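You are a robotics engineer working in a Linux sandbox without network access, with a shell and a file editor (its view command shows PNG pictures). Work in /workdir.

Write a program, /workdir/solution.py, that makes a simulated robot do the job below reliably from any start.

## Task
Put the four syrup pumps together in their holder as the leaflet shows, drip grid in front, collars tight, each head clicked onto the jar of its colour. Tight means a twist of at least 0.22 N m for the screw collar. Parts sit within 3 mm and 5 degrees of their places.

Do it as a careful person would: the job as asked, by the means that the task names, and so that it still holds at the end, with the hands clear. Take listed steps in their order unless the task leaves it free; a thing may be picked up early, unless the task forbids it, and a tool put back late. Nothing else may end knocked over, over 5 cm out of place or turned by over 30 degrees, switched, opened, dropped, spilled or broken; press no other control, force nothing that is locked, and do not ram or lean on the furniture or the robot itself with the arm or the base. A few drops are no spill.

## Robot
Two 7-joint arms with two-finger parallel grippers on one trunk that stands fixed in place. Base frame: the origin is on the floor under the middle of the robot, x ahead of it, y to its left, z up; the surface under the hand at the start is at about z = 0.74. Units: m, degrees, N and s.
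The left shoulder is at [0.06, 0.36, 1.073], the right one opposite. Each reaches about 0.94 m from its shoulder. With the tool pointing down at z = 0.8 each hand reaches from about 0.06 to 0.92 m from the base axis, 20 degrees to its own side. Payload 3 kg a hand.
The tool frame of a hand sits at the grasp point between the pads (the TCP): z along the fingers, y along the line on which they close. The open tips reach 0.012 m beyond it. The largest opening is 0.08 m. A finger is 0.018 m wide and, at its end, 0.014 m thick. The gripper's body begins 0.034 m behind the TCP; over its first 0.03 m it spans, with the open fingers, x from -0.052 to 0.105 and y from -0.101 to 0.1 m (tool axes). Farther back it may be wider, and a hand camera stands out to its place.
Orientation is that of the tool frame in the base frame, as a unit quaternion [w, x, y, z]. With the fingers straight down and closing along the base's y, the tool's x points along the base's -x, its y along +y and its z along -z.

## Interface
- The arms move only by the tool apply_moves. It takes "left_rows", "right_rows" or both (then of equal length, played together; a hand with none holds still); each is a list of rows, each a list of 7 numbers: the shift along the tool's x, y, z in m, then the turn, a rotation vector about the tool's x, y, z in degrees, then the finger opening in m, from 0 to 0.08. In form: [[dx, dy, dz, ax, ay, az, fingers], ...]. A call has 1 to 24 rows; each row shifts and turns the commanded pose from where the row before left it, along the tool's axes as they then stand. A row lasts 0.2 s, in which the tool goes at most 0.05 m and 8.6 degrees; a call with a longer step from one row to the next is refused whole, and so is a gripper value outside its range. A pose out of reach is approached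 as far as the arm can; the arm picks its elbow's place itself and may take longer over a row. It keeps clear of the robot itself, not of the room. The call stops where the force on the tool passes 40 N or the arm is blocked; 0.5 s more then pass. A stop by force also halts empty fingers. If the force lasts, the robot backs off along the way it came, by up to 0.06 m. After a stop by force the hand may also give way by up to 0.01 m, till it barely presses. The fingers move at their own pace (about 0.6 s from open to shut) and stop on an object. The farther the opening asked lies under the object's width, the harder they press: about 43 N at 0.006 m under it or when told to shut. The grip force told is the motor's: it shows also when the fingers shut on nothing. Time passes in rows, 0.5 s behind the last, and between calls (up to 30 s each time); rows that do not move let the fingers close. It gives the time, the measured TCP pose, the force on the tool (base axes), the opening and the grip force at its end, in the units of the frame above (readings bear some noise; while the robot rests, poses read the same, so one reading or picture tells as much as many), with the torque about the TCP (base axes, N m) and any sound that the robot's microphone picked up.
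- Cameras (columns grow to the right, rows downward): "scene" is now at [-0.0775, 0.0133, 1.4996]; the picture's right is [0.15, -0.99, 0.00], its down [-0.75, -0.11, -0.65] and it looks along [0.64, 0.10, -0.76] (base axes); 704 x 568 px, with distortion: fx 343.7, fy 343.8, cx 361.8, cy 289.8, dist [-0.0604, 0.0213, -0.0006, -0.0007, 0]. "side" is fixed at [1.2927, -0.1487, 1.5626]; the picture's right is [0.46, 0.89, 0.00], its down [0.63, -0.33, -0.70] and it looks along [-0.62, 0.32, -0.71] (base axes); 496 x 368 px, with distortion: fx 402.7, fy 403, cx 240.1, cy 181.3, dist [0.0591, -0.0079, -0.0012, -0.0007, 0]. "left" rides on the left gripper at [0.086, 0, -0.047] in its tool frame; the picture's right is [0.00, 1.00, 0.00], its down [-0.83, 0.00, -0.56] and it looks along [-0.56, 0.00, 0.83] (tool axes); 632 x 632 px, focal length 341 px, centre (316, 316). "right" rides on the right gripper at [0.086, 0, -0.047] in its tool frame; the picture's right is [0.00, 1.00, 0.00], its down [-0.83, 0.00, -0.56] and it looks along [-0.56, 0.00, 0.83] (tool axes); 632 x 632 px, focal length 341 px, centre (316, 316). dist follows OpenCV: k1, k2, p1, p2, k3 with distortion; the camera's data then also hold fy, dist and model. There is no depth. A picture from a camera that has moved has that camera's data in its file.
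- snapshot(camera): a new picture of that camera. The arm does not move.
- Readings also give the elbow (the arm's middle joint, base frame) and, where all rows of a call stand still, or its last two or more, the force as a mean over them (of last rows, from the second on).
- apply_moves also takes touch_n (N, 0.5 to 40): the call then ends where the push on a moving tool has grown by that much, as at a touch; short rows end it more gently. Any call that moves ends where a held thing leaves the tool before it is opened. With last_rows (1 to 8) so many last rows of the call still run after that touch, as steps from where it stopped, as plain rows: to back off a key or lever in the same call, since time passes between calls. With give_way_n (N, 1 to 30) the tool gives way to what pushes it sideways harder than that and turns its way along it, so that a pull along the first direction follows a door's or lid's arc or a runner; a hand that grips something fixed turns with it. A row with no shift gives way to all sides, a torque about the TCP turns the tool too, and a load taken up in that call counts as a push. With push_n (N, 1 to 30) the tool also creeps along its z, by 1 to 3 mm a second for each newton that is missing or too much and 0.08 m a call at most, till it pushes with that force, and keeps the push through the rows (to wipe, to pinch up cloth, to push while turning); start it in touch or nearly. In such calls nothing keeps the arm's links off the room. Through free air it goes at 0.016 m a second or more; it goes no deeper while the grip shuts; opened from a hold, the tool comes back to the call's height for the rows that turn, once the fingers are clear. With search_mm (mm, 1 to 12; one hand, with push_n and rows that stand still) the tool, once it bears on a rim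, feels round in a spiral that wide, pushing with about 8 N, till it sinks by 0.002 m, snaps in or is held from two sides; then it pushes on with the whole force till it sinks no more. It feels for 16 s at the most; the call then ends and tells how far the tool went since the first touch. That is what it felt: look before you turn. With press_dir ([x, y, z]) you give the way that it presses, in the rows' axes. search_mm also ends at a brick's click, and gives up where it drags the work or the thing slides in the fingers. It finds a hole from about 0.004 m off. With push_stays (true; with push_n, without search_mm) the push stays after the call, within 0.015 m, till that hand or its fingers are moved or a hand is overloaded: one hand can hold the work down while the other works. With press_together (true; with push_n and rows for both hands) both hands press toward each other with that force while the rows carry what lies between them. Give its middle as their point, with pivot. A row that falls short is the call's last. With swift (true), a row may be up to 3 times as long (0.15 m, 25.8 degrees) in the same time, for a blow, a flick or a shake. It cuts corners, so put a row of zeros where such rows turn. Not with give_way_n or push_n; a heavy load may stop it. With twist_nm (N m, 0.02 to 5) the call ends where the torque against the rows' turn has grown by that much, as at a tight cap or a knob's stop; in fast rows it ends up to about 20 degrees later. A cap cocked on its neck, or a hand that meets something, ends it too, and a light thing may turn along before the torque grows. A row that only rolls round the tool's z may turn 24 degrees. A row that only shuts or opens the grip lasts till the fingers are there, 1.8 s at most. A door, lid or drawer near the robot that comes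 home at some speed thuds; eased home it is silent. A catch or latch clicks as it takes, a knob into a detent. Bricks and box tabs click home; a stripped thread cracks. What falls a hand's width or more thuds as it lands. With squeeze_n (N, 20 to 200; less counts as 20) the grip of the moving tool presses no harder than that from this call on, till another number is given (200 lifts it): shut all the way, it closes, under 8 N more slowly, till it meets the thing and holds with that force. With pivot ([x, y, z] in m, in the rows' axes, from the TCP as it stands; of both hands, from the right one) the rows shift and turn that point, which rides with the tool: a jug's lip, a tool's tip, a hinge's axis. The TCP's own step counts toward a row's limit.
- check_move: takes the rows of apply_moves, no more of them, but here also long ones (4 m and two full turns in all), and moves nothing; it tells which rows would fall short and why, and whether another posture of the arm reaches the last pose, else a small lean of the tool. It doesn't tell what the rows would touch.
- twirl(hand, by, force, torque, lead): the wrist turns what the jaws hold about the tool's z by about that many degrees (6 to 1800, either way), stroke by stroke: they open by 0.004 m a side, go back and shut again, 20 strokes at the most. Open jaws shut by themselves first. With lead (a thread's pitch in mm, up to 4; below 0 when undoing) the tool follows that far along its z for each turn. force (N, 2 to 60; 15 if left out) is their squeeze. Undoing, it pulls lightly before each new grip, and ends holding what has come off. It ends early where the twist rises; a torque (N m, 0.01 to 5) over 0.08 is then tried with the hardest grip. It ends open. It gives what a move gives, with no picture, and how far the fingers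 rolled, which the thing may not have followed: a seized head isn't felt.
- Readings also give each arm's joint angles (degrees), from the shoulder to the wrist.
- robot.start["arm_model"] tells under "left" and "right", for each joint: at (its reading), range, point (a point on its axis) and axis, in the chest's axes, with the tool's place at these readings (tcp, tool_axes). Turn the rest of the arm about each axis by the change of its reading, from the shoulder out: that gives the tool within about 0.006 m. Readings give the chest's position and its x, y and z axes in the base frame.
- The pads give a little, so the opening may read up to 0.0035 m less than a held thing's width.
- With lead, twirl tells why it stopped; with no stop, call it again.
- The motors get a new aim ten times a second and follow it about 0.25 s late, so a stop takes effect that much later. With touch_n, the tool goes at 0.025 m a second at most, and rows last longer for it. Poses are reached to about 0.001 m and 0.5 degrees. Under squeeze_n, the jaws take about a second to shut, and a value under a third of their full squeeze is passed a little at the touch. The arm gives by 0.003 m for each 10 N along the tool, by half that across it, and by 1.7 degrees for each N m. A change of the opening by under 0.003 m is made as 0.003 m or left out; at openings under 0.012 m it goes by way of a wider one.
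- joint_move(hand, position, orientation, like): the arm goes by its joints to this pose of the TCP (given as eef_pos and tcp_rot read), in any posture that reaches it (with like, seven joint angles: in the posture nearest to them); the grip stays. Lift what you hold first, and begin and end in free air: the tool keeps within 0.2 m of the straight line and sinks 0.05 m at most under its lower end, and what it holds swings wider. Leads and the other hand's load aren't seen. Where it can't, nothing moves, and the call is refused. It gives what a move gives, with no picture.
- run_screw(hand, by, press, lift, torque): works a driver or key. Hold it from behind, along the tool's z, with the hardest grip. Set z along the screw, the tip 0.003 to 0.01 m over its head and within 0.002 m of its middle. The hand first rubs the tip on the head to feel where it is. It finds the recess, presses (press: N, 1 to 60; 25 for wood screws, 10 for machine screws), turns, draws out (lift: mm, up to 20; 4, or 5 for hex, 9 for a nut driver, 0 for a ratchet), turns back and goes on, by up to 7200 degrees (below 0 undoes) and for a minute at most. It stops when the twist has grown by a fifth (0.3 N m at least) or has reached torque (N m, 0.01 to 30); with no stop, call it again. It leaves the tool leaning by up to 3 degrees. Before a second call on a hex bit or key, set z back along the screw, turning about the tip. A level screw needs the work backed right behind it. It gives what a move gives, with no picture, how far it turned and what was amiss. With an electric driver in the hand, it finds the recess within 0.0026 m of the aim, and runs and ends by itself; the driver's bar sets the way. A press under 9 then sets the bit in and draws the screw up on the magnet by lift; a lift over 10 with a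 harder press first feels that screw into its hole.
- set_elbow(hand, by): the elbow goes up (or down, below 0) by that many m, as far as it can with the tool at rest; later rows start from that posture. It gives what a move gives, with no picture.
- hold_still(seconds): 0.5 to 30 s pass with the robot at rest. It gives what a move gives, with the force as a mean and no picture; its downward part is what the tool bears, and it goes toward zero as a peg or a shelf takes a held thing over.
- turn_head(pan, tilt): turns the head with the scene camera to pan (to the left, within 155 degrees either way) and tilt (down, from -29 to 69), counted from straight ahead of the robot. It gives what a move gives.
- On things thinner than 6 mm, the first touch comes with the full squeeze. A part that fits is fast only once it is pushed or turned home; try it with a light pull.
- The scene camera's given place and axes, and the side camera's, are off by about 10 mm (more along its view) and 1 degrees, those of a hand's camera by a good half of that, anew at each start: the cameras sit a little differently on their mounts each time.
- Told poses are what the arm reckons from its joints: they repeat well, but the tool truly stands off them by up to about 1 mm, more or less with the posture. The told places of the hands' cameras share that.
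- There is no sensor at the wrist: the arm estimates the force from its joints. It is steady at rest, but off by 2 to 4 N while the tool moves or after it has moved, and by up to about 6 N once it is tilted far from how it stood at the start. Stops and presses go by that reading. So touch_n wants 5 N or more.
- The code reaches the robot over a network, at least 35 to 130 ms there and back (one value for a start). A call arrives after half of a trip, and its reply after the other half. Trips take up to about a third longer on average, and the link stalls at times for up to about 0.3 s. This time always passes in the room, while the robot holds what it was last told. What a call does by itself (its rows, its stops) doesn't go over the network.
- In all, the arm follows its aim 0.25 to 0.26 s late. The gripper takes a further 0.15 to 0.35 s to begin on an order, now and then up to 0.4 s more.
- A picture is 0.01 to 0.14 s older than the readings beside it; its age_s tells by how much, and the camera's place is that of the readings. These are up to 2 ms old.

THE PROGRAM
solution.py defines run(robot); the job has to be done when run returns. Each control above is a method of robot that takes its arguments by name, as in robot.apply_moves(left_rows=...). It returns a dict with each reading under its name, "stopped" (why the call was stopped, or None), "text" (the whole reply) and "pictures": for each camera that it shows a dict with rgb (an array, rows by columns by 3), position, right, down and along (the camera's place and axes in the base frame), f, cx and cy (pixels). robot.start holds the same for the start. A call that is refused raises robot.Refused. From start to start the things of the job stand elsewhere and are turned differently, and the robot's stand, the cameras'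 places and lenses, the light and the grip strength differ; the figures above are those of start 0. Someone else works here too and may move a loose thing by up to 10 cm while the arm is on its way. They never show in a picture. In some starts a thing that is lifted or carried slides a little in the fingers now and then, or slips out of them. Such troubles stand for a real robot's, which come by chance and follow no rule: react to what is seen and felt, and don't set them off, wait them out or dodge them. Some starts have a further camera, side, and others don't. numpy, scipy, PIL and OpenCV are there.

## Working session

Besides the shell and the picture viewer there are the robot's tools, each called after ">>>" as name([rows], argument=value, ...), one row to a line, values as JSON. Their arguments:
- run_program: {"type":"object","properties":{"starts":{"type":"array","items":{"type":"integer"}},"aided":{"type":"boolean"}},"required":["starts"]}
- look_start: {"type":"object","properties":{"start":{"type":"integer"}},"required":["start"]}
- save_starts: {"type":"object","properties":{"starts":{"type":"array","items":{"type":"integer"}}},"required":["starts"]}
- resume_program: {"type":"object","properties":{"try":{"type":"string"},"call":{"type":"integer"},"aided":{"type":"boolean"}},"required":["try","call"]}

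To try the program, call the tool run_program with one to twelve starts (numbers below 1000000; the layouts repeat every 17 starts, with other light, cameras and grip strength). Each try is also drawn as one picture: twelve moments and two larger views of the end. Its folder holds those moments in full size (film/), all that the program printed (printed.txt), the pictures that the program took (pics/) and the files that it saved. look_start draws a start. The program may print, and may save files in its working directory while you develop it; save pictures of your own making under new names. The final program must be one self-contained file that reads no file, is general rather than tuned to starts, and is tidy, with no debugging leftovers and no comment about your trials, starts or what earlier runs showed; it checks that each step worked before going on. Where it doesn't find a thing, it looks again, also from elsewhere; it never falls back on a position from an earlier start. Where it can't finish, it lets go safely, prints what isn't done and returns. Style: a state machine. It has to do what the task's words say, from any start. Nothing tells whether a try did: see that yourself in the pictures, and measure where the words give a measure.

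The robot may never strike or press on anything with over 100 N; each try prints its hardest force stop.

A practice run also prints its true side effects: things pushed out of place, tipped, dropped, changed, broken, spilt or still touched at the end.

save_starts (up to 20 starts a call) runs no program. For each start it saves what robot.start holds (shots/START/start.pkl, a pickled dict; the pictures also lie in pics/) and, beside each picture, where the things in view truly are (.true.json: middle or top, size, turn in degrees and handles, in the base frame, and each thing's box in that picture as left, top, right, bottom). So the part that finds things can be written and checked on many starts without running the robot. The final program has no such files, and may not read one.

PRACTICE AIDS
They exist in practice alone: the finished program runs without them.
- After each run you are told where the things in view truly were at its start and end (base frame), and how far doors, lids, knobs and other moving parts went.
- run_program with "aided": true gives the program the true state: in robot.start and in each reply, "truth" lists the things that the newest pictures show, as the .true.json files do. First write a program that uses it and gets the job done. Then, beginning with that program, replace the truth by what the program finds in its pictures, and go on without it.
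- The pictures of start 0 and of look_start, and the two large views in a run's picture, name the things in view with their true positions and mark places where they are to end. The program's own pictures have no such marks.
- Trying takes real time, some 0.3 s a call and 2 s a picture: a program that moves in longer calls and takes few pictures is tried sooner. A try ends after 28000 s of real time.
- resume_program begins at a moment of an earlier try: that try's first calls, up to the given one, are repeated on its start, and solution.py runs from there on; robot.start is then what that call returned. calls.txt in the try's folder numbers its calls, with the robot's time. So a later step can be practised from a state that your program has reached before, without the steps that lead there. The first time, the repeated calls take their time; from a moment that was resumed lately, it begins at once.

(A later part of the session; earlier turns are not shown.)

```bash
cd /workdir; cat src/a_geometry.py src/d_search.py
```

```text
"""Assembles four syrup pumps in their holder, in the order of the leaflet.

The hand cameras are calibrated on a survey of the table.  Every thing is found by fitting its
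outline to the pictures.  A planner chooses hand, grasp and way from these poses, and a state
machine (class Job) fits one part after the other and checks each before it goes on.
Units are m, N and degrees.  A pose is a 4 x 4 matrix, in the base frame unless said otherwise.
"""
import bisect
import contextlib
import copy
import enum
import functools
import itertools
import math
from dataclasses import dataclass, field, replace

import cv2
import numpy as np
from scipy import ndimage
from scipy.optimize import least_squares
from scipy.spatial import ConvexHull, KDTree
from scipy.spatial.transform import Rotation

HANDS = ("left", "right")
FLAVOURS = ("red", "yellow", "green", "purple")  # the pockets from left to right, seen from the front
TABLE_Z = 0.74
X, Y, Z = np.eye(3)


# ---------------------------------------------------------------- poses

def make_pose(position=(0, 0, 0), rotation=np.eye(3)):
    pose = np.eye(4)
    pose[:3, :3], pose[:3, 3] = rotation, position
    return pose


def shift(x=0.0, y=0.0, z=0.0):
    return make_pose((x, y, z))


def turn(axis, degrees):
    return make_pose(rotation=cv2.Rodrigues(np.multiply(axis, math.radians(degrees) / math.hypot(*axis)))[0])


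def twist(values):
    """The pose for a shift and a rotation vector in radians."""
    return make_pose(values[:3], Rotation.from_rotvec(values[3:]).as_matrix())


def inverse(pose):
    return make_pose(-pose[:3, 3] @ pose[:3, :3], pose[:3, :3].T)


def apply(pose, points):
    return np.asarray(points) @ pose[:3, :3].T + pose[:3, 3]


def unit(vectors):
    vectors = np.asarray(vectors, float)
    return vectors / np.maximum(np.linalg.norm(vectors, axis=-1, keepdims=True), 1e-12)


def distance(a, b):
    return float(np.linalg.norm(a[:3, 3] - b[:3, 3]))


def angle(a, b):
    cosine = (np.trace(a[:3, :3].T @ b[:3, :3]) - 1) / 2
    return math.degrees(math.acos(np.clip(cosine, -1, 1)))


def alike(a, b, length, degrees):
    return distance(a, b) < length and angle(a, b) < degrees


def lean(pose):
    """How far the pose's z axis leans from straight up."""
    return math.degrees(math.acos(np.clip(pose[2, 2], -1, 1)))


def heading(vector):
    return math.degrees(math.atan2(vector[1], vector[0]))


def blend(a, b, shares):
    """Poses on the straight way from a to b."""
    shares = np.asarray(shares, float)[:, None]
    rotation = Rotation.from_matrix(a[:3, :3].T @ b[:3, :3]).as_rotvec()
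    poses = np.tile(np.eye(4), (len(shares), 1, 1))
    poses[:, :3, :3] = a[:3, :3] @ Rotation.from_rotvec(shares * rotation).as_matrix()
    poses[:, :3, 3] = a[:3, 3] + shares * (b[:3, 3] - a[:3, 3])
    return poses


def downward(position, yaw=0.0, pitch=0.0):
    """A tool pose with the fingers down.  At yaw 0 the camera is on the robot's side and a
    positive pitch points the fingers ahead."""
    return make_pose(position) @ turn(Z, yaw) @ turn(Y, 180 - pitch)


# ---------------------------------------------------------------- shapes

class Solid:
    """A convex piece.  Only pieces with a colour are looked for in pictures."""

    def __init__(self, corners, colour=None):
        self.corners, self.colour = np.array(corners, float), colour
        self.low, self.high = self.corners.min(0), self.corners.max(0)
        self.marking = self.high[2] - self.low[2] < 0.0005  # it stands for a patch on another piece
        size = np.linalg.norm(self.high - self.low)
        hull = ConvexHull(self.corners)
        self.planes = np.unique(hull.equations.round(6), axis=0)
        self.edges = self._sample_edges(hull, np.clip(size / 50, 0.002, 0.008))
        self.cloud = self._sample_faces(hull, np.clip(size / 50, 0.004, 0.010))

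    @staticmethod
    def _sample_edges(hull, spacing):
        """Rows of point, direction and the normals of the two faces that meet there."""
        rows, normals = [], hull.equations[:, :3]
        for face, neighbours in enumerate(hull.neighbors):
            for corner, other in enumerate(neighbours):
                if other > face and normals[face] @ normals[other] < 0.9999:
                    a, b = hull.points[np.delete(hull.simplices[face], corner)]
                    count = max(1, round(np.linalg.norm(b - a) / spacing))
                    rows += [(a + (b - a) * (k + 0.5) / count, unit(b - a), normals[face], normals[other])
                             for k in range(count)]
        return np.array(rows)

    @staticmethod
    def _sample_faces(hull, spacing):
        points = [hull.points]
        for triangle in hull.points[hull.simplices]:
            count = math.ceil(np.linalg.norm(triangle - np.roll(triangle, 1, 0), axis=1).max() / spacing * 1.5)
            i, j = np.triu_indices(count + 1)
            points.append(np.c_[i, j - i, count - j] / count @ triangle)
        points = np.vstack(points)
        first = np.unique(np.round(points / spacing), axis=0, return_index=True)[1]
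        return points[np.union1d(first, np.arange(len(hull.points)))]

    def depth(self, points):
        """About how far the points lie inside; below 0 outside."""
        return -(points @ self.planes[:, :3].T + self.planes[:, 3]).max(1)

    def entry(self, eye, points):
        """Where the rays from the eye (0) through the points (1) enter; infinite if they miss."""
        rate = (points - eye) @ self.planes[:, :3].T
        cross = -(self.planes[:, :3] @ eye + self.planes[:, 3]) / np.where(abs(rate) < 1e-12, 1e-12, rate)
        enter = np.where(rate < 0, cross, 0).max(1)
        return np.where(enter < np.where(rate >= 0, cross, np.inf).min(1), enter, np.inf)


def box(xs, ys, zs, colour=None):
    return Solid(list(itertools.product(xs, ys, zs)), colour)


def lathe(profile, colour=None):
    """A round piece about z, from pairs of height and radius."""
    angles = np.radians(np.arange(0, 360, 15))
    return Solid([(r * 1.004 * math.cos(a), r * 1.004 * math.sin(a), z) for z, r in profile for a in angles], colour)


class Shape:
    """A union of solids."""

    def __init__(self, *solids):
        self.solids = solids
        self.corners = np.vstack([solid.corners for solid in solids])
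        self.cloud = np.vstack([solid.cloud for solid in solids])
        self.middle = (self.corners.min(0) + self.corners.max(0)) / 2
        self.radius = np.linalg.norm(self.corners - self.middle, axis=1).max()

    def depth(self, points):
        return np.max([solid.depth(points) for solid in self.solids], axis=0)

    def scatter(self, least, most):
        """Points near the surface that lie between two depths."""
        chance = np.random.default_rng(0)
        skin = np.vstack([chance.choice(part, 300) for solid in self.solids if not solid.marking and solid.colour != "metal"
                          for part in (solid.cloud, solid.corners)])
        points = skin + chance.uniform(-0.012, 0.012, skin.shape)
        depth = self.depth(points)
        return chance.permutation(points[(least < depth) & (depth < most)])[:110]


# The holder's origin is on the table under the middle of the pockets; its x points to the front.
POCKETS = dict(zip(FLAVOURS, (-0.135, -0.045, 0.045, 0.135)))
FLOOR, BLOCK_TOP, TRAY_MIDDLE = 0.004, 0.032, 0.071
JAR_HALF, JAR_TOP = 0.028, 0.104
GRID_TOP, COLLAR_TOP, HEAD_TOP, STEM_TOP = 0.020, 0.019, 0.028, 0.061


def holder_shape():
    half = 0.029
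    ribs = [-0.18, *(y + side * half for y in POCKETS.values() for side in (-1, 1)), 0.18]
    return Shape(
        box((-0.037, 0.101), (-0.18, 0.18), (0, FLOOR)),
        box((-0.037, -half), (-0.18, 0.18), (0, BLOCK_TOP)), box((half, 0.043), (-0.18, 0.18), (0, BLOCK_TOP)),
        *(box((-half, half), ribs[k:k + 2], (0, BLOCK_TOP)) for k in range(0, len(ribs), 2)),
        box((0.097, 0.101), (-0.18, 0.18), (0, 0.012)),
        *(box((0.043, 0.097), (side * 0.166, side * 0.18), (0, 0.012)) for side in (-1, 1)),
        *(box((-0.01, 0.01), (side * 0.18, side * 0.2), (0, 0.007)) for side in (-1, 1)),
        *(box((0.0295, 0.042), (y - half, y + half), (BLOCK_TOP, BLOCK_TOP + 0.0003), colour)
          for colour, y in POCKETS.items()))


def jar_shape(colour):
    a, b = JAR_HALF, JAR_HALF - 0.0028
    rings = [(b, b, 0), (a, b, 0.0028), (b, a, 0.0028), (a, b, 0.085), (b, a, 0.085), (b, b, 0.088)]
    corners = [(i * x, j * y, z) for x, y, z in rings for i in (-1, 1) for j in (-1, 1)]
    return Shape(Solid(corners, colour), lathe([(0.088, 0.0155), (JAR_TOP, 0.0155)], colour))


def head_shape(colour):
    return Shape(lathe([(0, 0.016), (0.025, 0.016), (HEAD_TOP, 0.013)], colour),
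                 box((0.014, 0.0595), (-0.0042, 0.0042), (0.0165, 0.0245), colour),
                 box((0.052, 0.0595), (-0.004, 0.004), (0.010, 0.017), colour))


# Origins: a pump body's in the middle of its chamber, with z toward the stem; the leaflet's in
# the middle of its lower edge; all others' in the middle of their foot.
SHAPES = {
    "holder": holder_shape(),
    "stand": Shape(box((-0.065, 0.065), (-0.065, 0.065), (0, 0.098), "blue")),
    "leaflet": Shape(Solid([(x, y, z) for y in (-0.21, 0.21) for x, z in ((0, 0.003), (-0.15, 0.263), (-0.153, 0.26))],
                           "white"),
                     Solid([(x, y, z) for y in (-0.205, 0.205) for x, z in ((-0.004, 0), (-0.15, 0.25), (-0.16, 0))])),
    "grid": Shape(Solid([(i * x, j * y, z) for i in (-1, 1) for j in (-1, 1) for x, y, z in
                         ((0.025, 0.165, 0), (0.025, 0.165, 0.018), (0.023, 0.163, GRID_TOP))], "black")),
    "collar": Shape(lathe([(0, 0.022), (0.0175, 0.022)], "black"), lathe([(0.0175, 0.022), (COLLAR_TOP, 0.0205)], "metal"),
                    lathe([(COLLAR_TOP, 0.0094), (COLLAR_TOP + 0.0001, 0.0094)], "black")),
    "body": Shape(lathe([(-0.027, 0.004), (-0.015, 0.011), (0.015, 0.011)], "white"),
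                  lathe([(-0.0765, 0.003), (-0.074, 0.004), (-0.027, 0.004)], "white"),
                  lathe([(0.015, 0.016), (0.018, 0.016)], "white"), lathe([(0.018, 0.009), (0.033, 0.009)], "white"),
                  lathe([(0.033, 0.0057), (STEM_TOP, 0.0057)], "metal")),
    "open pads": Shape(*(box((-0.0095, 0.0083), (side * 0.0403, side * 0.0496), (-0.0041, 0.0112), "black")
                         for side in (-1, 1))),
    **{f"{colour} jar": jar_shape(colour) for colour in FLAVOURS},
    **{f"{colour} head": head_shape(colour) for colour in FLAVOURS},
}


@dataclass(eq=False)
class Thing:
    name: str
    pose: np.ndarray = None  # None while its place is not known

    @property
    def shape(self):
        return SHAPES[self.name]

    @property
    def kind(self):
        return self.name.split()[-1]

    @property
    def middle(self):
        return apply(self.pose, self.shape.middle)


# Boxes in the tool frame, as their lowest and highest corners.
HAND_BOXES = [((-0.023, -0.102, -0.100), (0.023, 0.102, -0.034)),  # palm
              ((-0.027, -0.102, -0.100), (0.027, 0.102, -0.060)),
              ((-0.053, -0.019, -0.100), (-0.023, 0.019, -0.045)),  # plug
              ((0.070, -0.017, -0.095), (0.109, 0.017, -0.044)),  # camera
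              ((0.023, -0.017, -0.104), (0.080, 0.017, -0.070)),  # camera bracket
              ((-0.046, -0.046, -0.210), (0.046, 0.046, -0.100)),  # last link
              ((-0.030, -0.095, -0.155), (0.030, 0.095, -0.100))]


def finger_boxes(opening):
    steps = ((0.009, 0.015, 0.004, 0.012), (0.009, 0.018, -0.008, 0.004), (0.0105, 0.0195, -0.013, -0.008),
             (0.0105, 0.022, -0.022, -0.013), (0.0105, 0.0265, -0.036, -0.022))  # half width, thickness, top, bottom
    return [((-half, near, top), (half, near + thick, bottom))
            for half, thick, top, bottom in steps for near in (opening / 2, -opening / 2 - thick)]


# ---------------------------------------------------------------- finding things

CELL = 0.004
FIXTURES = ("holder", "leaflet", "stand")
LEAST_QUALITY = {"holder": 0.35, "leaflet": 0.35, "stand": 0.4, "grid": 0.45, "jar": 0.36, "body": 0.52, "collar": 0.52,
                 "head": 0.45}
LYING = make_pose((0, 0, 0.0133)) @ turn(Y, 83)  # a pump body rests on its tube's tip and its flange
ON_SIDE = {"jar": [shift(z=JAR_HALF) @ turn(Y, 90)], "grid": [shift(z=0.025) @ turn(Y, 90)],
           "collar": [shift(z=0.022) @ turn(Y, 90)],
           "head": [shift(z=0.016) @ turn(X, side * 90) @ turn(Z, -side * 11) for side in (-1, 1)]}
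ON_TOP = {kind: [shift(z=top) @ turn(X, 180)] for kind, top in (("jar", JAR_TOP), ("collar", COLLAR_TOP), ("head", HEAD_TOP))}
ANCHORS = {"holder": (0.036, POCKETS["red"], BLOCK_TOP), "leaflet": (-0.003, 0, 0.008), "stand": (0, 0, 0.09),
           "grid": (0, 0, 0.01), "jar": (0, 0, 0.074), "body": (0, 0, 0), "collar": (0, 0, 0.01),
           "head": (0, 0, 0.014)}  # a point of each kind that is sure to show its colour


def probes(thing):
    """Points of a thing, by colour, that should show that colour, and points round it that should not."""
    if thing.kind == "holder":
        return {colour: (np.array([(0.036, y + dy, BLOCK_TOP) for dy in np.arange(-0.026, 0.027, 0.0065)]),
                         np.array([(0.036 + dx, y + dy, BLOCK_TOP) for dx, dy in
                                   ((0, -0.035), (0, 0.035), (0.012, -0.02), (0.012, 0), (0.012, 0.02))]))
                for colour, y in POCKETS.items()}
    if thing.kind == "leaflet":
        def rim(inset):
            along = [(y, inset) for y in np.arange(-0.2, 0.21, 0.02)]
            along += [(side * (0.21 - inset), up) for side in (-1, 1) for up in np.arange(0.01, 0.16, 0.015)]
            return np.array([(-0.5 * up if up > 0 else -up, y, max(0.003 + 0.866 * up, 0.002)) for y, up in along])
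        return {"white": (rim(0.006), rim(-0.01))}
    return {thing.shape.solids[0].colour: (thing.shape.scatter(0.0015, 1), thing.shape.scatter(-0.012, -0.005))}


def rests(kind, tumbled):
    """The ways in which a kind of thing may lie on the table, at every heading."""
    ways = ON_SIDE.get(kind, []) + ON_TOP.get(kind, []) if tumbled else [np.eye(4)]
    step = {"holder": 2, "grid": 3, "leaflet": 3, "stand": 5}.get(kind, 10)
    return [turn(Z, yaw) @ way for way in ways for yaw in range(0, 360, step)
            if yaw < {"collar": 1, "jar": 90, "stand": 90, "grid": 180}.get(kind, 360) or 1 < lean(way) < 179]


def attitudes(kind):
    """Every way in which a kind of thing may be turned."""
    if kind == "grid":
        return [turn(Z, yaw) @ turn(X, tilt) @ turn(Y, roll)
                for yaw in range(0, 180, 4) for tilt in range(-16, 17, 4) for roll in (-30, 0, 30)]
    step = 8 if kind == "body" else 22
    rolls = {"jar": range(0, 90, step), "head": range(0, 360, step)}.get(kind, [0])
    return [turn(Z, yaw) @ turn(Y, tilt) @ turn(Z, roll) for tilt in range(0, 181, step) for roll in rolls
            for yaw in np.arange(0, 360, step / max(math.sin(math.radians(tilt)), 0.01))]


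class Volume:
    """Cells of the space over the table, with the number of views that see each colour there."""

    def __init__(self, views, low, high, known):
        self.corner = np.array([*low, TABLE_Z + CELL / 2])
        self.size = tuple(np.ceil((np.array([*high, TABLE_Z + 0.18]) - self.corner) / CELL).astype(int))
        counts = np.zeros((len(LABELS), *self.size), np.uint8)
        for view in views:
            labels = view.labels(known)
            for level in range(self.size[2]):
                seen = view.flatten(labels, self.corner + level * CELL * Z, self.size[:2])
                counts[..., level] += seen == np.arange(len(LABELS))[:, None, None]
        self.counts = dict(zip(LABELS, counts))
        self.seen = len(views) - self.counts["unseen"]
        self.filled, self.taken = np.zeros((2, *self.size), bool)  # by known things; by them or off the table
        for thing in known:
            self.take(thing)

    def take(self, thing):
        """Marks the cells that a thing fills."""
        corners = (apply(thing.pose, thing.shape.corners) - self.corner) / CELL
        low, high = (np.clip(end, 0, self.size).astype(int) for end in (corners.min(0) - 1, corners.max(0) + 2))
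        cells = np.indices(high - low).reshape(3, -1).T + low
        inside = thing.shape.depth(apply(inverse(thing.pose), self.corner + CELL * cells)) > -0.002
        self.filled[tuple(cells[inside].T)] = self.taken[tuple(cells[inside].T)] = True

    def table_outline(self):
        """The edge of the largest stretch of wood, as a polygon."""
        wood = ndimage.binary_opening(self.counts["wood"][..., 0] > 0.6 * self.seen[..., 0], iterations=4)
        stretches = ndimage.label(wood)[0]
        cells = np.argwhere(stretches == np.bincount(stretches[wood], minlength=1).argmax())
        return cv2.convexHull((self.corner[:2] + CELL * cells).astype(np.float32))

    def keep_within(self, polygon):
        inside = np.zeros(self.size[:2], np.uint8)
        cv2.fillConvexPoly(inside, np.rint((polygon - self.corner[:2]) / CELL).astype(np.int32)[..., ::-1].copy(), 1)
        self.taken[~ndimage.binary_erosion(inside, iterations=6, border_value=1)] = True

    def share(self, colour, labelled):
        """Wood behind a cell proves it empty.  Anything else may only have stood in the way, most
        of all a coloured thing in front of a low cell."""
        own, wood = self.counts[colour].astype(np.float32), self.counts["wood"]
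        rest = self.seen - own - wood - np.float32(0.8 * labelled) * self.counts["white"]
        rest[..., :10] -= np.float32(0.8) * sum(self.counts[other][..., :10] for other in HUES if other != colour)
        return (255 * own / (own + np.float32(1.5) * wood + 0.5 * rest + 0.4) * ~self.taken).astype(np.uint8)

    def anchors(self, thing, share, height):
        """The cells that show a thing's colour best; with no height given, those that stand out
        most from their surroundings and are near something to lie on."""
        strength = ndimage.uniform_filter(share, 2 if thing.kind in ("holder", "leaflet") else 3).astype(np.float32)
        if height is None:
            around, room = (ndimage.uniform_filter(grid.astype(np.float32), (25, 25, 1)) for grid in (share, ~self.taken))
            ground = np.maximum.accumulate(self.filled * np.arange(self.size[2], dtype=np.int8), axis=2)
            above = CELL * (np.arange(self.size[2], dtype=np.int8) - ndimage.maximum_filter(ground, (9, 9, 1)))
            strength -= around / (room + 0.01) + 900 * np.maximum(above.astype(np.float32) - 0.03, 0)
            strength *= strength > 0.85 * ndimage.maximum_filter(strength, 5)
        else:
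            strength *= np.arange(self.size[2]) == int(height / CELL)
        cells = np.argwhere(strength > 50)
        return cells[np.argsort(strength[tuple(cells.T)])[-(4000 if height is None else 8000):]]

    def search(self, thing, ways, resting, most):
        """The different poses at which the cells agree best with a thing."""
        marks = probes(thing)
        shares = {colour: self.share(colour, thing.kind == "jar") for colour in marks}
        colour, anchor = next(iter(marks)), np.array(ANCHORS[thing.kind])
        turns = np.array(ways)[:, :3, :3].transpose(0, 2, 1)
        groups = [(key, sign, np.rint((points - anchor) @ turns / CELL).astype(int))
                  for key in marks for sign, points in zip((1, -1), marks[key])]
        border = np.max([abs(offsets).max((0, 1)) for _, _, offsets in groups], axis=0)
        padded = {key: np.pad(share, np.c_[border, border]) for key, share in shares.items()}
        strides, found = np.array(padded[colour].strides), []
        heights = np.array([round(apply(way, anchor)[2], 4) * resting for way in ways])
        for height in set(heights):
            cells = self.anchors(thing, shares[colour], height if resting else None)
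            index, numbers = (cells + border) @ strides, np.flatnonzero(heights == height)
            scores = np.array([sum(sign * padded[key].ravel()[index[:, None] + offsets[number] @ strides].mean(1)
                                   for key, sign, offsets in groups) for number in numbers]) / (255 * len(marks))
            for cell, score, number in zip(cells, scores.max(0), numbers[scores.argmax(0)]):
                place, rotation = self.corner + CELL * cell, ways[number][:3, :3]
                place[2] = TABLE_Z + height if resting else place[2]
                found.append((score, make_pose(place - rotation @ anchor, rotation)))
        best, places = [], np.zeros((0, 3))
        for score, pose in sorted(found, key=lambda entry: -entry[0]):
            if score < 0.12 or len(best) == most:
                break
            if (np.linalg.norm(places - pose[:3, 3], axis=1) > (0.025 if thing.kind in ("body", "collar") else 0.012)).all():
                best.append(pose)
                places = np.vstack([places, pose[:3, 3]])
        return best


def freedom(thing, pose):
    """How a fit may move a thing: only over the table where it stands on it, else in every way."""
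    if thing.kind != "body" and lean(pose) < 3 and abs(pose[2, 3] - TABLE_Z) < 0.002:
        return 0.01, 0.01, 0, 0, 0, 10 * (thing.kind != "collar")
    return 0.01, 0.01, 0.01, 10, 10, 10


def look_alikes(thing):
    """Changes of a thing's pose that leave much of its outline where it is."""
    if thing.kind == "body":
        return ([shift(z=along) @ turn(X, flip) for along in np.arange(-0.03, 0.031, 0.01) for flip in (0, 180)]
                + [shift(z=end) @ turn(axis, 5) @ shift(z=-end) for end in (-0.07, 0.05) for axis in (X, Y, -X, -Y)])
    return [turn(Z, yaw) for yaw in {"head": range(0, 360, 12), "jar": range(0, 90, 15)}.get(thing.kind, [0])]


def refine(thing, pose, views, known):
    """The best fit at a rough pose or at a pose that looks like it."""
    spans, free = (0.008, 0.005, 0.003, 0.002), freedom(thing, pose)
    wide = (0.02, 0.012) if thing.kind in ("leaflet", "grid", "jar") else ()
    best = fit_outline(thing, pose, views, known, free, wide + spans)
    for _ in range(4):
        if not (0.3 < best.quality < 0.75 or thing.kind == "head"):
            break
        tries = [fit_outline(thing, best.pose @ change, views, known, free, spans[1:2]) for change in look_alikes(thing)]
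        fit = fit_outline(thing, max(tries, key=quality_of).pose, views, known, free, spans[1:])
        best, gain = max(best, fit, key=quality_of), fit.quality - best.quality
        if gain < 0.02:
            break
    return best


def quality_of(fit):
    return fit.quality


def overlap(a, b):
    """How deep two things would lie in each other."""
    if np.linalg.norm(a.middle - b.middle) > a.shape.radius + b.shape.radius:
        return -math.inf
    return max(two.shape.depth(apply(inverse(two.pose) @ one.pose, np.vstack([one.shape.cloud, one.shape.middle]))).max()
               for one, two in ((a, b), (b, a)))


def supported(thing, others):
    """Whether a thing lies on the table or touches one of the others."""
    lowest = apply(thing.pose, thing.shape.corners)[:, 2].min() - TABLE_Z
    return lowest > -0.005 and (lowest < 0.005 or any(overlap(thing, other) > -0.005 for other in others))


def sure(thing, fit):
    """Whether a fit is so good that no other is worth looking for."""
    return fit.quality > (0.48 if thing.kind == "jar" else 0.7)


def find(volume, name, wanted, views, known):
    """The poses of up to so many things of a name.  It looks for them upright, then tumbled,
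    then lying anyhow, and trusts each of these less than the one before."""
    thing, fits, found = Thing(name), [], []
    searches = [(rests(thing.kind, False), True), (rests(thing.kind, True), True), (attitudes(thing.kind), False)]
    searches = searches[:1] if thing.kind in FIXTURES else searches[2:] if thing.kind == "body" else searches

    def apart(pose, others):
        return len(others) < wanted and all(overlap(Thing(name, pose), Thing(name, other.pose)) < 0.003 for other in others)

    for doubt, (ways, resting) in enumerate(searches):
        for pose in volume.search(thing, ways, resting, 6 * wanted):
            if apart(pose, [fit for fit in found if fit.quality > 0.75]):
                fit = refine(thing, pose, views, known)
                if supported(Thing(name, fit.pose), known):
                    fits.append(replace(fit, quality=fit.quality - 0.05 * doubt))
                found = []
                for fit in sorted(fits, key=quality_of, reverse=True):
                    found += [fit] * apart(fit.pose, found)
        if len(found) == wanted and sure(thing, found[-1]):
            break
    return [fit for fit in found if fit.quality > LEAST_QUALITY[thing.kind]]
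```

```bash
cd /workdir; cat src/b_vision.py src/f_rig.py; cat dev/vw.py dev/st.py dev/t7.py dev/xd.py dev/lg.sh dev/lg2.sh
```

```text
# ---------------------------------------------------------------- pictures

HUES = {"red": (358, 14, 0.42), "yellow": (46, 13, 0.68), "green": (132, 28, 0.33), "purple": (268, 26, 0.33),
        "blue": (219, 17, 0.5)}  # middle and half width of the hue, least saturation
LABELS = ("unseen", "other", "wood", "black", "white", *HUES)


def ramp(values, middle, width):
    return np.clip((values - middle) / width + 0.5, 0, 1)


def likeness(hsv, colour):
    """How well pixels agree with a colour, from 0 to 1."""
    hue, saturation, value = np.moveaxis(hsv, -1, 0)
    if colour in HUES:
        middle, width, least = HUES[colour]
        return (ramp(-abs((hue - middle + 180) % 360 - 180), -width, 8) * ramp(saturation, least, 0.14)
                * ramp(value, 0.1, 0.06))
    if colour == "wood":
        return ramp(-abs(hue - 30), -14, 6) * ramp(-abs(saturation - 0.47), -0.22, 0.08) * ramp(value, 0.13, 0.06)
    neutral = ramp(-saturation * value / (value + 0.08), -0.24, 0.12)
    return neutral * {"black": ramp(-value, -0.27, 0.14), "white": ramp(value, 0.33, 0.16), "metal": 1.0}[colour]


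class View:
    """One picture of a hand camera."""

    def __init__(self, picture, hand, tool, opening, mounts):
        self.rgb = cv2.GaussianBlur(picture["rgb"], (0, 0), 0.6)
        self.hand, self.tool, self.opening, self.mounts = hand, tool, opening, mounts
        axes = np.array([picture["right"], picture["down"], picture["along"]]).T
        self.told = make_pose(picture["position"], Rotation.from_matrix(axes).as_matrix())
        self.focal, self.centre = picture["f"], np.array([picture["cx"], picture["cy"]]) - 0.5
        self.update()

    def update(self):
        """Takes up the calibration and masks out the hand itself."""
        self.pose = self.told @ self.mounts.get(self.hand, np.eye(4))
        border = 5 if self.hand in self.mounts else 35
        self.free = np.ones(self.rgb.shape[:2], np.uint8)
        for low, high in finger_boxes(self.opening) + HAND_BOXES[:1]:
            self.paint(self.free, apply(self.tool, list(itertools.product(*zip(low, high)))), 0)
        self.free = cv2.erode(self.free, np.ones((2 * border + 1, 2 * border + 1), np.uint8))

    def project(self, points):
        local = (points - self.pose[:3, 3]) @ self.pose[:3, :3]
        depth = np.maximum(local[..., 2], 1e-3)
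        return local[..., :2] / depth[..., None] * self.focal + self.centre, depth

    def paint(self, image, points, value):
        pixels, depth = self.project(points)
        if (depth > 0.01).sum() > 2:
            cv2.fillConvexPoly(image, cv2.convexHull(pixels[depth > 0.01].round().astype(np.int32)), value)

    def read(self, image, points):
        """The image's values where the points appear; 0 outside the picture."""
        pixels, depth = self.project(points)
        column, row = np.moveaxis(np.rint(pixels).astype(np.int32), -1, 0)
        inside = (depth > 0.02) & (column >= 0) & (column < image.shape[1]) & (row >= 0) & (row < image.shape[0])
        return image[row * inside, column * inside] * inside

    def flatten(self, image, corner, size):
        """The image's values on a level grid of cells that begins at the corner."""
        lens = np.array([[self.focal, 0, self.centre[0]], [0, self.focal, self.centre[1]], [0, 0, 1]])
        mapping = lens @ self.pose[:3, :3].T @ np.c_[CELL * Y, CELL * X, corner - self.pose[:3, 3]]
        ahead = mapping[2, 0] * np.arange(size[1]) + mapping[2, 1] * np.arange(size[0])[:, None] + mapping[2, 2] > 0.02
        return cv2.warpPerspective(image, mapping, size[::-1], flags=cv2.INTER_NEAREST | cv2.WARP_INVERSE_MAP) * ahead

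    def labels(self, known):
        """Each pixel's place in LABELS.  White on the leaflet or a jar tells nothing, and on the
        holder only what is lighter than its grey counts as white."""
        hsv = cv2.cvtColor(self.rgb.astype(np.float32) / 255, cv2.COLOR_RGB2HSV)
        scores = [np.full(hsv.shape[:2], 0.45, np.float32)] + [likeness(hsv, colour) for colour in LABELS[2:]]
        labels = (np.argmax(scores, axis=0) + 1).astype(np.uint8) * self.free
        white = labels == LABELS.index("white")
        for thing in known:
            if thing.kind in ("leaflet", "jar", "holder"):
                covered = np.zeros_like(labels)
                self.paint(covered, apply(thing.pose, thing.shape.cloud), 1)
                covered = white & (covered > 0)
                if thing.kind != "holder":
                    labels[covered] = LABELS.index("unseen")
                elif covered.any():
                    grey = np.median(hsv[covered, 2])
                    labels[covered & (hsv[..., 2] < 1.15 * grey)] = LABELS.index("other" if grey < 0.65 else "unseen")
        return labels


# ---------------------------------------------------------------- outlines

def outline(view, thing, pose, others):
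    """The points of a thing's outline that the view should show: place, direction and colour."""
    eye = apply(inverse(pose), view.pose[:3, 3])
    edges, colours = [np.zeros((0, 4, 3))], []
    for solid in thing.shape.solids:
        if solid.colour:
            facing = np.einsum("nkj,nj->nk", solid.edges[:, 2:], eye - solid.edges[:, 0]) > 0
            edge = solid.edges[facing[:, 0] != facing[:, 1]]
            edge = edge[view.read(view.free, apply(pose, edge[:, 0])) > 0]
            beside = edge[:, 0] + 0.001 * unit(edge[:, 2] + edge[:, 3])
            for other in thing.shape.solids:
                if other is not solid and other.colour and len(edge):
                    clear = other.entry(eye, beside) > (1 if solid.marking else 1000)
                    edge, beside = edge[clear], beside[clear]
            edges.append(edge)
            colours += [solid.colour] * len(edge)
    edge, colours = np.vstack(edges), np.array(colours)
    points = apply(pose, edge[:, 0])
    outward = unit(np.cross(edge[:, 1], edge[:, 0] - eye))
    outward *= np.sign(np.sum(outward * (edge[:, 2] + edge[:, 3]), axis=1))[:, None]
    shown = ~hidden(view, points, others)
    return points[shown], outward[shown] @ pose[:3, :3].T, colours[shown]


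def hidden(view, points, things):
    """Which points lie behind one of the things."""
    behind, eye = np.zeros(len(points), bool), view.pose[:3, 3]
    rays = unit(points - eye)
    for thing in things:
        near = np.linalg.norm(np.cross(rays, thing.middle - eye), axis=1) < thing.shape.radius
        if near.any():
            local = inverse(thing.pose)
            start, ends = apply(local, eye), apply(local, points[near])
            reach = 1 - 0.004 / np.linalg.norm(ends - start, axis=1)
            behind[near] |= np.any([solid.entry(start, ends) < reach for solid in thing.shape.solids], axis=0)
    return behind


def bare_share(view, thing, others):
    """The share of a thing's place in a view that shows the bare table instead."""
    points = apply(thing.pose, thing.shape.scatter(0.002, 1))
    points = points[(view.read(view.free, points) > 0) & ~hidden(view, points, others)]
    return np.sum(view.read(view.labels([]), points) == LABELS.index("wood")) / (len(points) + 10)


def find_edges(view, points, outward, colours, span):
    """Looks across the outline for the edge of its colour, up to span away.  Gives how far out it
    lies, in m, how clear it is, from 0 to 1, and the size of a pixel there."""
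    pixels, depth = view.project(points)
    across = unit((outward @ view.pose[:3, :3])[:, :2])
    pixel = 0.001 / np.maximum(np.sum((view.project(points + 0.001 * outward)[0] - pixels) * across, axis=1), 0.05)
    reach = np.clip(span / pixel, 2.5, 45)
    steps = np.arange(-math.ceil(reach.max()) - 3, math.ceil(reach.max()) + 4)
    where = (pixels[:, None] + steps[:, None] * across[:, None]).astype(np.float32)
    rgb = cv2.remap(view.rgb, where, None, cv2.INTER_LINEAR, borderMode=cv2.BORDER_REPLICATE).astype(np.float32) / 255
    free = cv2.remap(view.free, where, None, cv2.INTER_NEAREST)
    hsv = cv2.cvtColor(rgb, cv2.COLOR_RGB2HSV)
    like = np.zeros(free.shape)
    for colour in set(colours):
        like[colours == colour] = likeness(hsv[colours == colour], colour)
    slope = np.linalg.norm(rgb[:, 2:] - rgb[:, :-2], axis=2)
    before, here, after = slope[:, 1:-3], slope[:, 2:-2], slope[:, 3:-1]
    inside = np.maximum(like[:, :-6], like[:, 1:-5])
    outside = np.minimum(like[:, 5:-1], like[:, 6:])
    clarity = here / (here + 0.04) * inside * (1 - 0.5 * outside) * free[:, 3:-3] * (here >= np.maximum(before, after))
    far = abs(steps[3:-3]) / reach[:, None]
    best = np.arange(len(points)), (clarity * (1 - 0.3 * far ** 2) * (far <= 1)).argmax(1)
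    between = 0.5 * (after - before)[best] / np.maximum((2 * here - before - after)[best], 1e-4)
    return (steps[3:-3][best[1]] + between.clip(-0.5, 0.5)) * pixel, (clarity * (far <= 1))[best], pixel


@dataclass
class Fit:
    pose: np.ndarray
    quality: float  # the share of the outline in view that is really there
    count: int  # the points of the outline in view


def fit_outline(thing, pose, views, others, freedom, spans=(0.008, 0.005, 0.003, 0.002), frame=None):
    """Moves a pose till the thing's outline lies on the edges in the views.  freedom says how
    far it may go along and about the axes of frame (the base's, at the thing), in m and degrees."""
    frame = make_pose(apply(pose, thing.shape.middle)) if frame is None else frame
    scale = np.r_[freedom[:3], np.radians(freedom[3:])]
    start, change = inverse(frame) @ pose, np.zeros(6)
    for span in spans:
        pose = frame @ twist(change * scale) @ start
        rows = []
        for view in views:
            points, outward, colours = outline(view, thing, pose, others)
            if len(points):
                lever = np.cross(points - apply(frame, change[:3] * scale[:3]), outward)
                rates = np.c_[outward @ frame[:3, :3], lever @ frame[:3, :3]] * scale
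                rows.append(np.c_[rates, np.transpose(find_edges(view, points, outward, colours, span))])
        if not rows:
            return Fit(pose, 0.0, 0)
        rates, (offset, clarity, pixel) = np.vstack(rows)[:, :6], np.vstack(rows)[:, 6:].T
        noise, step = np.hypot(0.0004, 0.7 * pixel), np.zeros(6)
        for width in (span / 2, span / 4, span / 8, 0, 0):
            miss = offset - rates @ step
            weight = 0.1 * clarity / noise ** 2 / (1 + (miss / np.maximum(noise, width)) ** 2)
            step = np.linalg.solve((rates.T * weight) @ rates + np.eye(6), (rates.T * weight) @ offset - change)
        change += step
    found = (abs(offset - rates @ step) < 1.8 * noise) * ramp(clarity, 0.25, 0.3)
    return Fit(frame @ twist(change * scale) @ start, float(found.mean()), len(found))


# ---------------------------------------------------------------- the robot

MOST_ROWS = 24
EMPTY, LOADED, SLOW = (0.045, 8.0), (0.03, 6.0), (0.01, 3.0)  # how far a row goes and turns
GIVE = 0.00025  # how far the arm yields to a newton
OVERHEAD_Z = 1.10
SURVEY = ((0.46, 0.48, 1.08, 0, -15), (0.46, 0.17, 1.08, 0, -15), (0.68, 0.15, 1.08, 0, -10), (0.68, 0.48, 1.08, 0, -10),
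          (0.74, 0.40, 1.08, -80, 0), (0.76, 0.33, 1.08, -170, 0), (0.72, 0.17, 1.06, -120, -5), (0.58, 0.17, 1.06, -60, 0),
          (0.55, 0.30, 1.08, 30, 0))  # the left hand's place, yaw and pitch; the right hand mirrors them
PARK = (0.58, 0.56, 1.13, 0, 0)


class Trouble(Exception):
    """A step did not work."""


def mirrored(hand, x, y, z, yaw, pitch):
    side = 1 if hand == "left" else -1
    return downward((x, side * y, z), side * yaw, pitch)


def paced(poses, step, degrees):
    """Runs of row poses along a way.  Each fits into one call and begins and ends gently."""
    marks = np.cumsum([0] + [max(distance(a, b) / step, angle(a, b) / degrees, 1e-6) for a, b in itertools.pairwise(poses)])
    runs = math.ceil(marks[-1] / (MOST_ROWS - 2))
    rows = np.arange(math.ceil(marks[-1] / runs + 1.5))
    speeds = np.minimum(1, np.minimum((rows + 1) / 2, (len(rows) - rows) / 3))
    for run in range(runs):
        places = np.interp((run + np.cumsum(speeds) / speeds.sum()) * marks[-1] / runs, marks, range(len(poses)))
        firsts = np.minimum(places.astype(int), len(poses) - 2)
        yield [blend(poses[first], poses[first + 1], [place - first])[0] for place, first in zip(places, firsts)]


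class Rig:
    """The two hands and their cameras.  Rows are steps from the commanded pose, so that is kept."""

    def __init__(self, robot):
        self.robot, self.readings, self.mounts = robot, robot.start, {}
        self.commanded = {hand: self.pose(hand) for hand in HANDS}
        self.fingers = {hand: self.opening(hand) for hand in HANDS}

    def pose(self, hand):
        rotation = Rotation.from_quat(np.roll(self.readings[f"{hand}_tcp_rot"], -1))
        return make_pose(self.readings[f"{hand}_eef_pos"], rotation.as_matrix())

    def opening(self, hand):
        return float(np.clip(self.readings[f"{hand}_opening"], 0, 0.08))

    def told(self, words):
        return words in self.readings["text"]

    def call(self, control, **arguments):
        try:
            self.readings = getattr(self.robot, control)(**arguments)
        except self.robot.Refused as refusal:
            raise Trouble(f"{control} was refused: {refusal}") from refusal

    def sync(self, hand):
        self.commanded[hand] = self.pose(hand)

    def play(self, runs, **options):
        """One call that leads each hand through its poses.  Tells whether a touch ended it."""
        rows, count = {}, max(map(len, runs.values()))
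        for hand, poses in runs.items():
            poses = [self.commanded[hand], *poses, *[poses[-1]] * (count - len(poses))]
            steps = [inverse(a) @ b for a, b in itertools.pairwise(poses)]
            rows[f"{hand}_rows"] = [[*step[:3, 3].tolist(), *Rotation.from_matrix(step[:3, :3]).as_rotvec(True).tolist(),
                                     float(self.fingers[hand])] for step in steps]
        self.call("apply_moves", **rows, **options)
        stopped = self.readings["stopped"]
        for hand, poses in runs.items():
            self.commanded[hand] = self.pose(hand) if stopped else poses[-1]
        if stopped and not ("touch_n" in options and "the force on the tool" in stopped):
            raise Trouble(f"the hand was stopped: {stopped}")
        return bool(stopped)

    def follow(self, hand, poses, pace):
        """Leads a hand along a way through free air."""
        for way in (poses, poses[-1:]):
            if not alike(self.commanded[hand], self.pose(hand), 0.0015, 0.7):
                self.sync(hand)
            for run in paced([self.commanded[hand], *way], *pace):
                self.play({hand: run})
            if alike(self.pose(hand), poses[-1], 0.005, 3):
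                return
            if not alike(self.pose(hand), poses[-1], 0.02, 8):
                break
        if not alike(self.pose(hand), poses[-1], 0.008, 4):
            raise Trouble(f"the {hand} hand fell short")

    def push(self, hand, poses, step, **options):
        """Leads a hand through poses in short rows.  Tells whether a touch ended that."""
        rows = []
        for a, b in itertools.pairwise([self.commanded[hand], *poses]):
            count = math.ceil(max(distance(a, b) / step, angle(a, b) / 2, 1))
            rows += list(blend(a, b, np.arange(1, count + 1) / count))
        return any(self.play({hand: rows[first:first + MOST_ROWS]}, **options) for first in range(0, len(rows), MOST_ROWS))

    def grip(self, hand, opening):
        self.fingers[hand] = min(opening, 0.08)
        self.play({hand: [self.commanded[hand]]})

    def press(self, hand, force):
        """Presses straight down, then takes the load off the arm.  Tells whether something clicked."""
        down = (-self.pose(hand)[2, :3]).tolist()
        self.call("apply_moves", **{f"{hand}_rows": [[0] * 6 + [float(self.fingers[hand])]] * 6}, push_n=force, press_dir=down)
        clicked = self.told("snap")
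        self.sync(hand)
        self.play({hand: [shift(z=GIVE * max(0, self.readings[f"{hand}_force"][2])) @ self.commanded[hand]] * 2})
        self.sync(hand)
        return clicked

    def joints(self, hand):
        return np.radians(self.readings[f"{hand}_joint angles"])

    def raise_elbow(self, hand, by):
        self.call("set_elbow", hand=hand, by=float(by))
        self.sync(hand)

    def take_posture(self, hand, joints):
        """Brings an arm into another posture for the same pose of its hand."""
        with contextlib.suppress(Trouble):
            self.call("joint_move", hand=hand, position=self.readings[f"{hand}_eef_pos"],
                      orientation=self.readings[f"{hand}_tcp_rot"], like=np.degrees(joints).tolist())
        self.sync(hand)

    def twirl(self, hand, degrees, lead, torque):
        """Turns a collar.  Tells how far the fingers rolled and whether the torque was reached."""
        self.call("twirl", hand=hand, by=degrees, force=15, torque=torque, lead=lead)
        self.sync(hand)
        self.fingers[hand] = self.opening(hand)
        return abs(self.readings["fingers rolled"]), self.told("rose to the torque")

    def look(self, *hands):
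        self.call("hold_still", seconds=0.5)
        return [View(self.robot.snapshot(camera=hand)["pictures"][hand], hand, self.pose(hand), self.opening(hand), self.mounts)
                for hand in hands]

    def move_both(self, goals):
        ways = [list(paced([self.commanded[hand], goals[hand]], *EMPTY)) for hand in HANDS]
        for runs in itertools.zip_longest(*ways):
            self.play({hand: run for hand, run in zip(HANDS, runs) if run})

    def survey(self, offset):
        """Views of the whole table from overhead; the offset moves them back and outward."""
        self.fingers, views = dict.fromkeys(HANDS, 0.08), []
        self.move_both({hand: shift(z=max(0, OVERHEAD_Z - self.pose(hand)[2, 3])) @ self.pose(hand) for hand in HANDS})
        for x, y, *rest in SURVEY:
            for hand in HANDS:
                self.sync(hand)
            self.move_both({hand: mirrored(hand, x - offset, y + offset, *rest) for hand in HANDS})
            views += self.look(*HANDS)
        return views
from off import *
def records(run):
    r,_,st=str(run).partition('.'); f=open(glob.glob('/workdir/runs/%03d_start%s'%(int(r),st or '*'))[0]+'/views.pkl','rb'); out=[]
    while True:
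        try: out.append(pickle.load(f))
        except EOFError: return out
def view(r):
    p=dict(r['pic']); p['rgb']=cv2.imdecode(p['rgb'],1); return View(p,r['hand'],r['tool'],r['opening'],r['mounts'])
def things(r):
    K=[Thing(n,p) for n,p in r['things']]; t=K[r['thing']] if r['thing'] is not None else None
    if t is not None and r['grasp'] is not None and r['opening']<0.06 and r['state'] in('aim','pick','carry') and r['tool'][2,3]>0 and held(r,t): t.pose=r['tool']@inverse(r['grasp'])
    return [k for k in K if k.pose is not None],t
def held(r,t): return r['state']=='aim' or r['opening']<{'body':0.0235,'jar':0.058,'collar':0.046,'head':0.034,'grid':0.052}[t.kind] and (t.kind!='body' or abs(r['opening']-0.0254)>0.002 and abs(r['opening']-0.017)>0.002)
if __name__=='__main__':
    R={r['call']:r for r in records(sys.argv[1])}; ims=[]; crop='c' in sys.argv; raw='r' in sys.argv
    for c in [int(a) for a in sys.argv[2:] if a.isdigit()]:
        r=R[c]; v=view(r); K,t=things(r)
        im=overlay(v,[] if raw else K,2,(t.middle,200)) if crop else cv2.resize(overlay(v,[] if raw else K),(480,480),interpolation=cv2.INTER_AREA)
        im=np.ascontiguousarray(im); cv2.putText(im,str(c),(4,18),0,.6,(255,255,0),2); ims.append(im)
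    sheet(ims,3)
from vw import *
_s=open('/workdir/dev/instr.py').read(); exec(_s[_s.index('def _unplain'):_s.index('for _s in State')])
np.set_printoptions(precision=4,suppress=True,linewidth=170)
def state(run,call,name):
    r,_,st=str(run).partition('.'); d=glob.glob('/workdir/runs/%03d_start%s'%(int(r),st or '*'))[0]
    S=pickle.load(open(d+'/states.pkl','rb')); j=object.__new__(Job); D=_unplain(pickle.loads(S[call,name]),{})
    j.rig=object.__new__(Rig); j.rig.mounts,j.rig.commanded,j.rig.fingers=D.pop('rig'); j.rig.pose=lambda h:j.rig.commanded[h]; j.__dict__.update(D); return j
from vw import *
# survey replay: t7.py run first_call last_call
R=records(sys.argv[1]); a,b=map(int,sys.argv[2:4]); S=[r for r in R if a<=r['call']<=b]; mo=[r for r in R if r['mounts']][0]['mounts']
for r in S: r['mounts']=mo
V=[view(r) for r in S]; t0=time.time()
j=object.__new__(Job); j.things=[Thing(n) for n in NAMES]; j.holder=j.things[0]; j.table=None; j.seats={}; j.fast=set()
_f=sol.find
def find(vol,name,*a):
    r=_f(vol,name,*a); print(name,[(round(f.quality,2),f.count,*f.pose[:3,3].round(3).tolist(),round(lean(f.pose))) for f in r],'%.0fs'%(time.time()-t0)); return r
sol.find=find; j.locate(V)
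MAXS=16; MAXT=6000; MOST_SURVEYS=16
DROPS=dict(jar=1,body=1,collar=2,head=2)
def HOOK(j):
    left=dict(DROPS); done=set(); R=np.random.default_rng(int(abs(j.rig.readings['right_eef_pos'][1])*1e4))
    def follow(hand,legs,pace):
        t=j.move.thing if j.move else None
        if pace is LOADED and _Dev.state=='carry' and j.placing.seat and left.get(t.kind,0)>0 and id(t) not in done:
            left[t.kind]-=1; done.add(id(t)); n=R.integers(1,max(2,int(len(legs[1])*0.85)))
            Job.follow(j,hand,[legs[0],legs[1][:n+1]],pace)
            if t.kind in('collar','head','jar'):
                p=j.rig.pose(hand); j.rig.follow(hand,[shift(z=0.02)@p@turn(Y,R.uniform(-1,0.3)*35)],LOADED)
            j.rig.grip(hand,j.move.grasp.width+0.016); j.rig.grip(hand,0); L('DROPPED',t.name,j.rig.pose(hand)[:3,3])
            raise Trouble('dropped on purpose')
        Job.follow(j,hand,legs,pace)
    j.follow=follow
    def log_truth(name):
        f=getattr(Job,name)
        def g():
            r=f(j); T=[(n,c,t.get('tilt')) for t in (_Dev.truth or []) for n,c in [_tp(t)]]
            L('  @',[(n,c.round(3).tolist(),tl) for n,c,tl in T if tl and tl>10 and n!='body']); return r
        setattr(j,name,g)
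    log_truth('survey')
#!/bin/bash
# lg.sh run from to [all]
f=$(ls -d /workdir/runs/$(printf %03d ${1%%.*})_start$( [[ $1 == *.* ]] && echo ${1##*.} || echo "*"))/log.txt
if [ -n "$4" ]; then awk -v a=$2 -v b=$3 '$1>=a && $1<=b' $f | cut -c1-${4}; else awk -v a=${2:-0} -v b=${3:-99999} '$1>=a && $1<=b' $f | grep -v "^[0-9]*     [at]\|# find\|CHOOSE\|CARRY\| PICK t\|RELEASE\| AIM " | cut -c1-130; fi
#!/bin/bash
# compact full log without joints
./lg.sh $1 $2 $3 400 | sed -E 's/\[[-0-9]+(, [-0-9]+){6}\]//; s/ +/ /g; s/stopped in row ([0-9]+).*hand\): /STOP\1 /; s/apply //; s/the force on the tool changed.*//' | cut -c1-${4:-120}
```

```bash
cd /workdir/dev; ./lg2.sh 32.32 38 100 150 | head -90
```

```text
38 l 8 [0.5801, 0.5611, 1.1312] [-0.1, -3.7, 1.1] 0.0801 
39 r 13 [0.6806, -0.4108, 0.9839] [-1.1, 0.8, 0.5] 0.0357 
40 r 13 [0.8122, -0.5234, 0.8887] [-1.6, 0.9, 2.5] 0.0357 
42 # sight body q0.90 n193 [0.1 0.2 0.1] [ 0.1 0.5 -0. ] err [0.1 0.1 0.8]
43 r 24 T8 [0.8135, -0.5242, 0.7969] [-0.5, -0.1, 1.0] 0.0357 
44 r 2 T8 [0.8138, -0.5244, 0.7897] [0.3, -0.6, 0.7] 0.0357 
46 # sight body q0.84 n169 [-0.4 0.4 -0.3] [ 0.1 -0.1 -0.1] err [ 0.5 -0.3 1.1]
47 r 8 T8 [0.8127, -0.5229, 0.7586] [0.1, 0.9, 1.3] 0.0357 
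48 r 1 [0.8127, -0.523, 0.7586] [-0.2, 1.2, 1.4] 0.0207 
49 r 5 [0.8136, -0.5231, 0.788] [-0.9, 1.5, 0.3] 0.0207 
51 # check_load body q0.73 n90 [ 0.2 -0.1 -0.3] [-0.3 -0.4 -0.2] err [ 1. -0.5 0.6]
51 # check_load body q0.69 n85 [-0.3 0.2 0. ] [-0.6 -0.9 -0.2] err [ 1.5 -0.7 0.3]
51 CARRY t91 right body
52 r 3 [0.8138, -0.5229, 0.8055] [0.4, 0.7, 0.9] 0.0207 
53 r 14 [0.6333, -0.5011, 0.8053] [0.7, 0.6, 0.3] 0.0207 
54 r 14 [0.4539, -0.4798, 0.8058] [-0.5, 0.9, 0.0] 0.0207 
55 r 3 [0.4536, -0.4792, 0.7813] [-1.1, 0.0, 0.6] 0.0207 
55 AIM t101 right body
56 r 2 [0.4536, -0.4793, 0.7814] [-1.2, 0.0, 0.4] 0.0207 
58 # check_load body q0.90 n89 [-0.5 -0.2 -0.2] [-0. 0. -0.1] err [-0.3 -0.6 0.7]
58 # check_load body q0.91 n89 [-1.1 -0.2 0.3] [-0. 0.3 -0.1] err [ 0.3 -0.5 0.3]
58 FIT t103 right body
59 r 15 T6 [0.4538, -0.4803, 0.7548] [-1.0, 0.1, 0.8] 0.0207 
59 RELEASE t107 right body
60 r 1 [0.454, -0.4801, 0.7536] [-0.8, 0.2, 0.5] 0.0318 
61 r 16 [0.4542, -0.4806, 0.89] [-0.4, 0.3, 0.4] 0.0318 
63 # sight body q0.29 n189 [ 0.7 -5.2 -0.2] [-0.1 1.7 -0.4] err [-0.7 -7.8 0.8]
63 !!! TROUBLE the body is not where it was put
63 RECOVER t113 right body
64 r 1 [0.4542, -0.4805, 0.8898] [-0.5, 0.4, 0.4] 0.0396 
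65 r 9 [0.4546, -0.481, 0.9598] [-1.0, 0.5, -1.9] 0.0396 
65 SURVEY t117
66 r 7 [0.5811, -0.5603, 1.1298] [-0.1, 2.6, -0.1] 0.0396 
```

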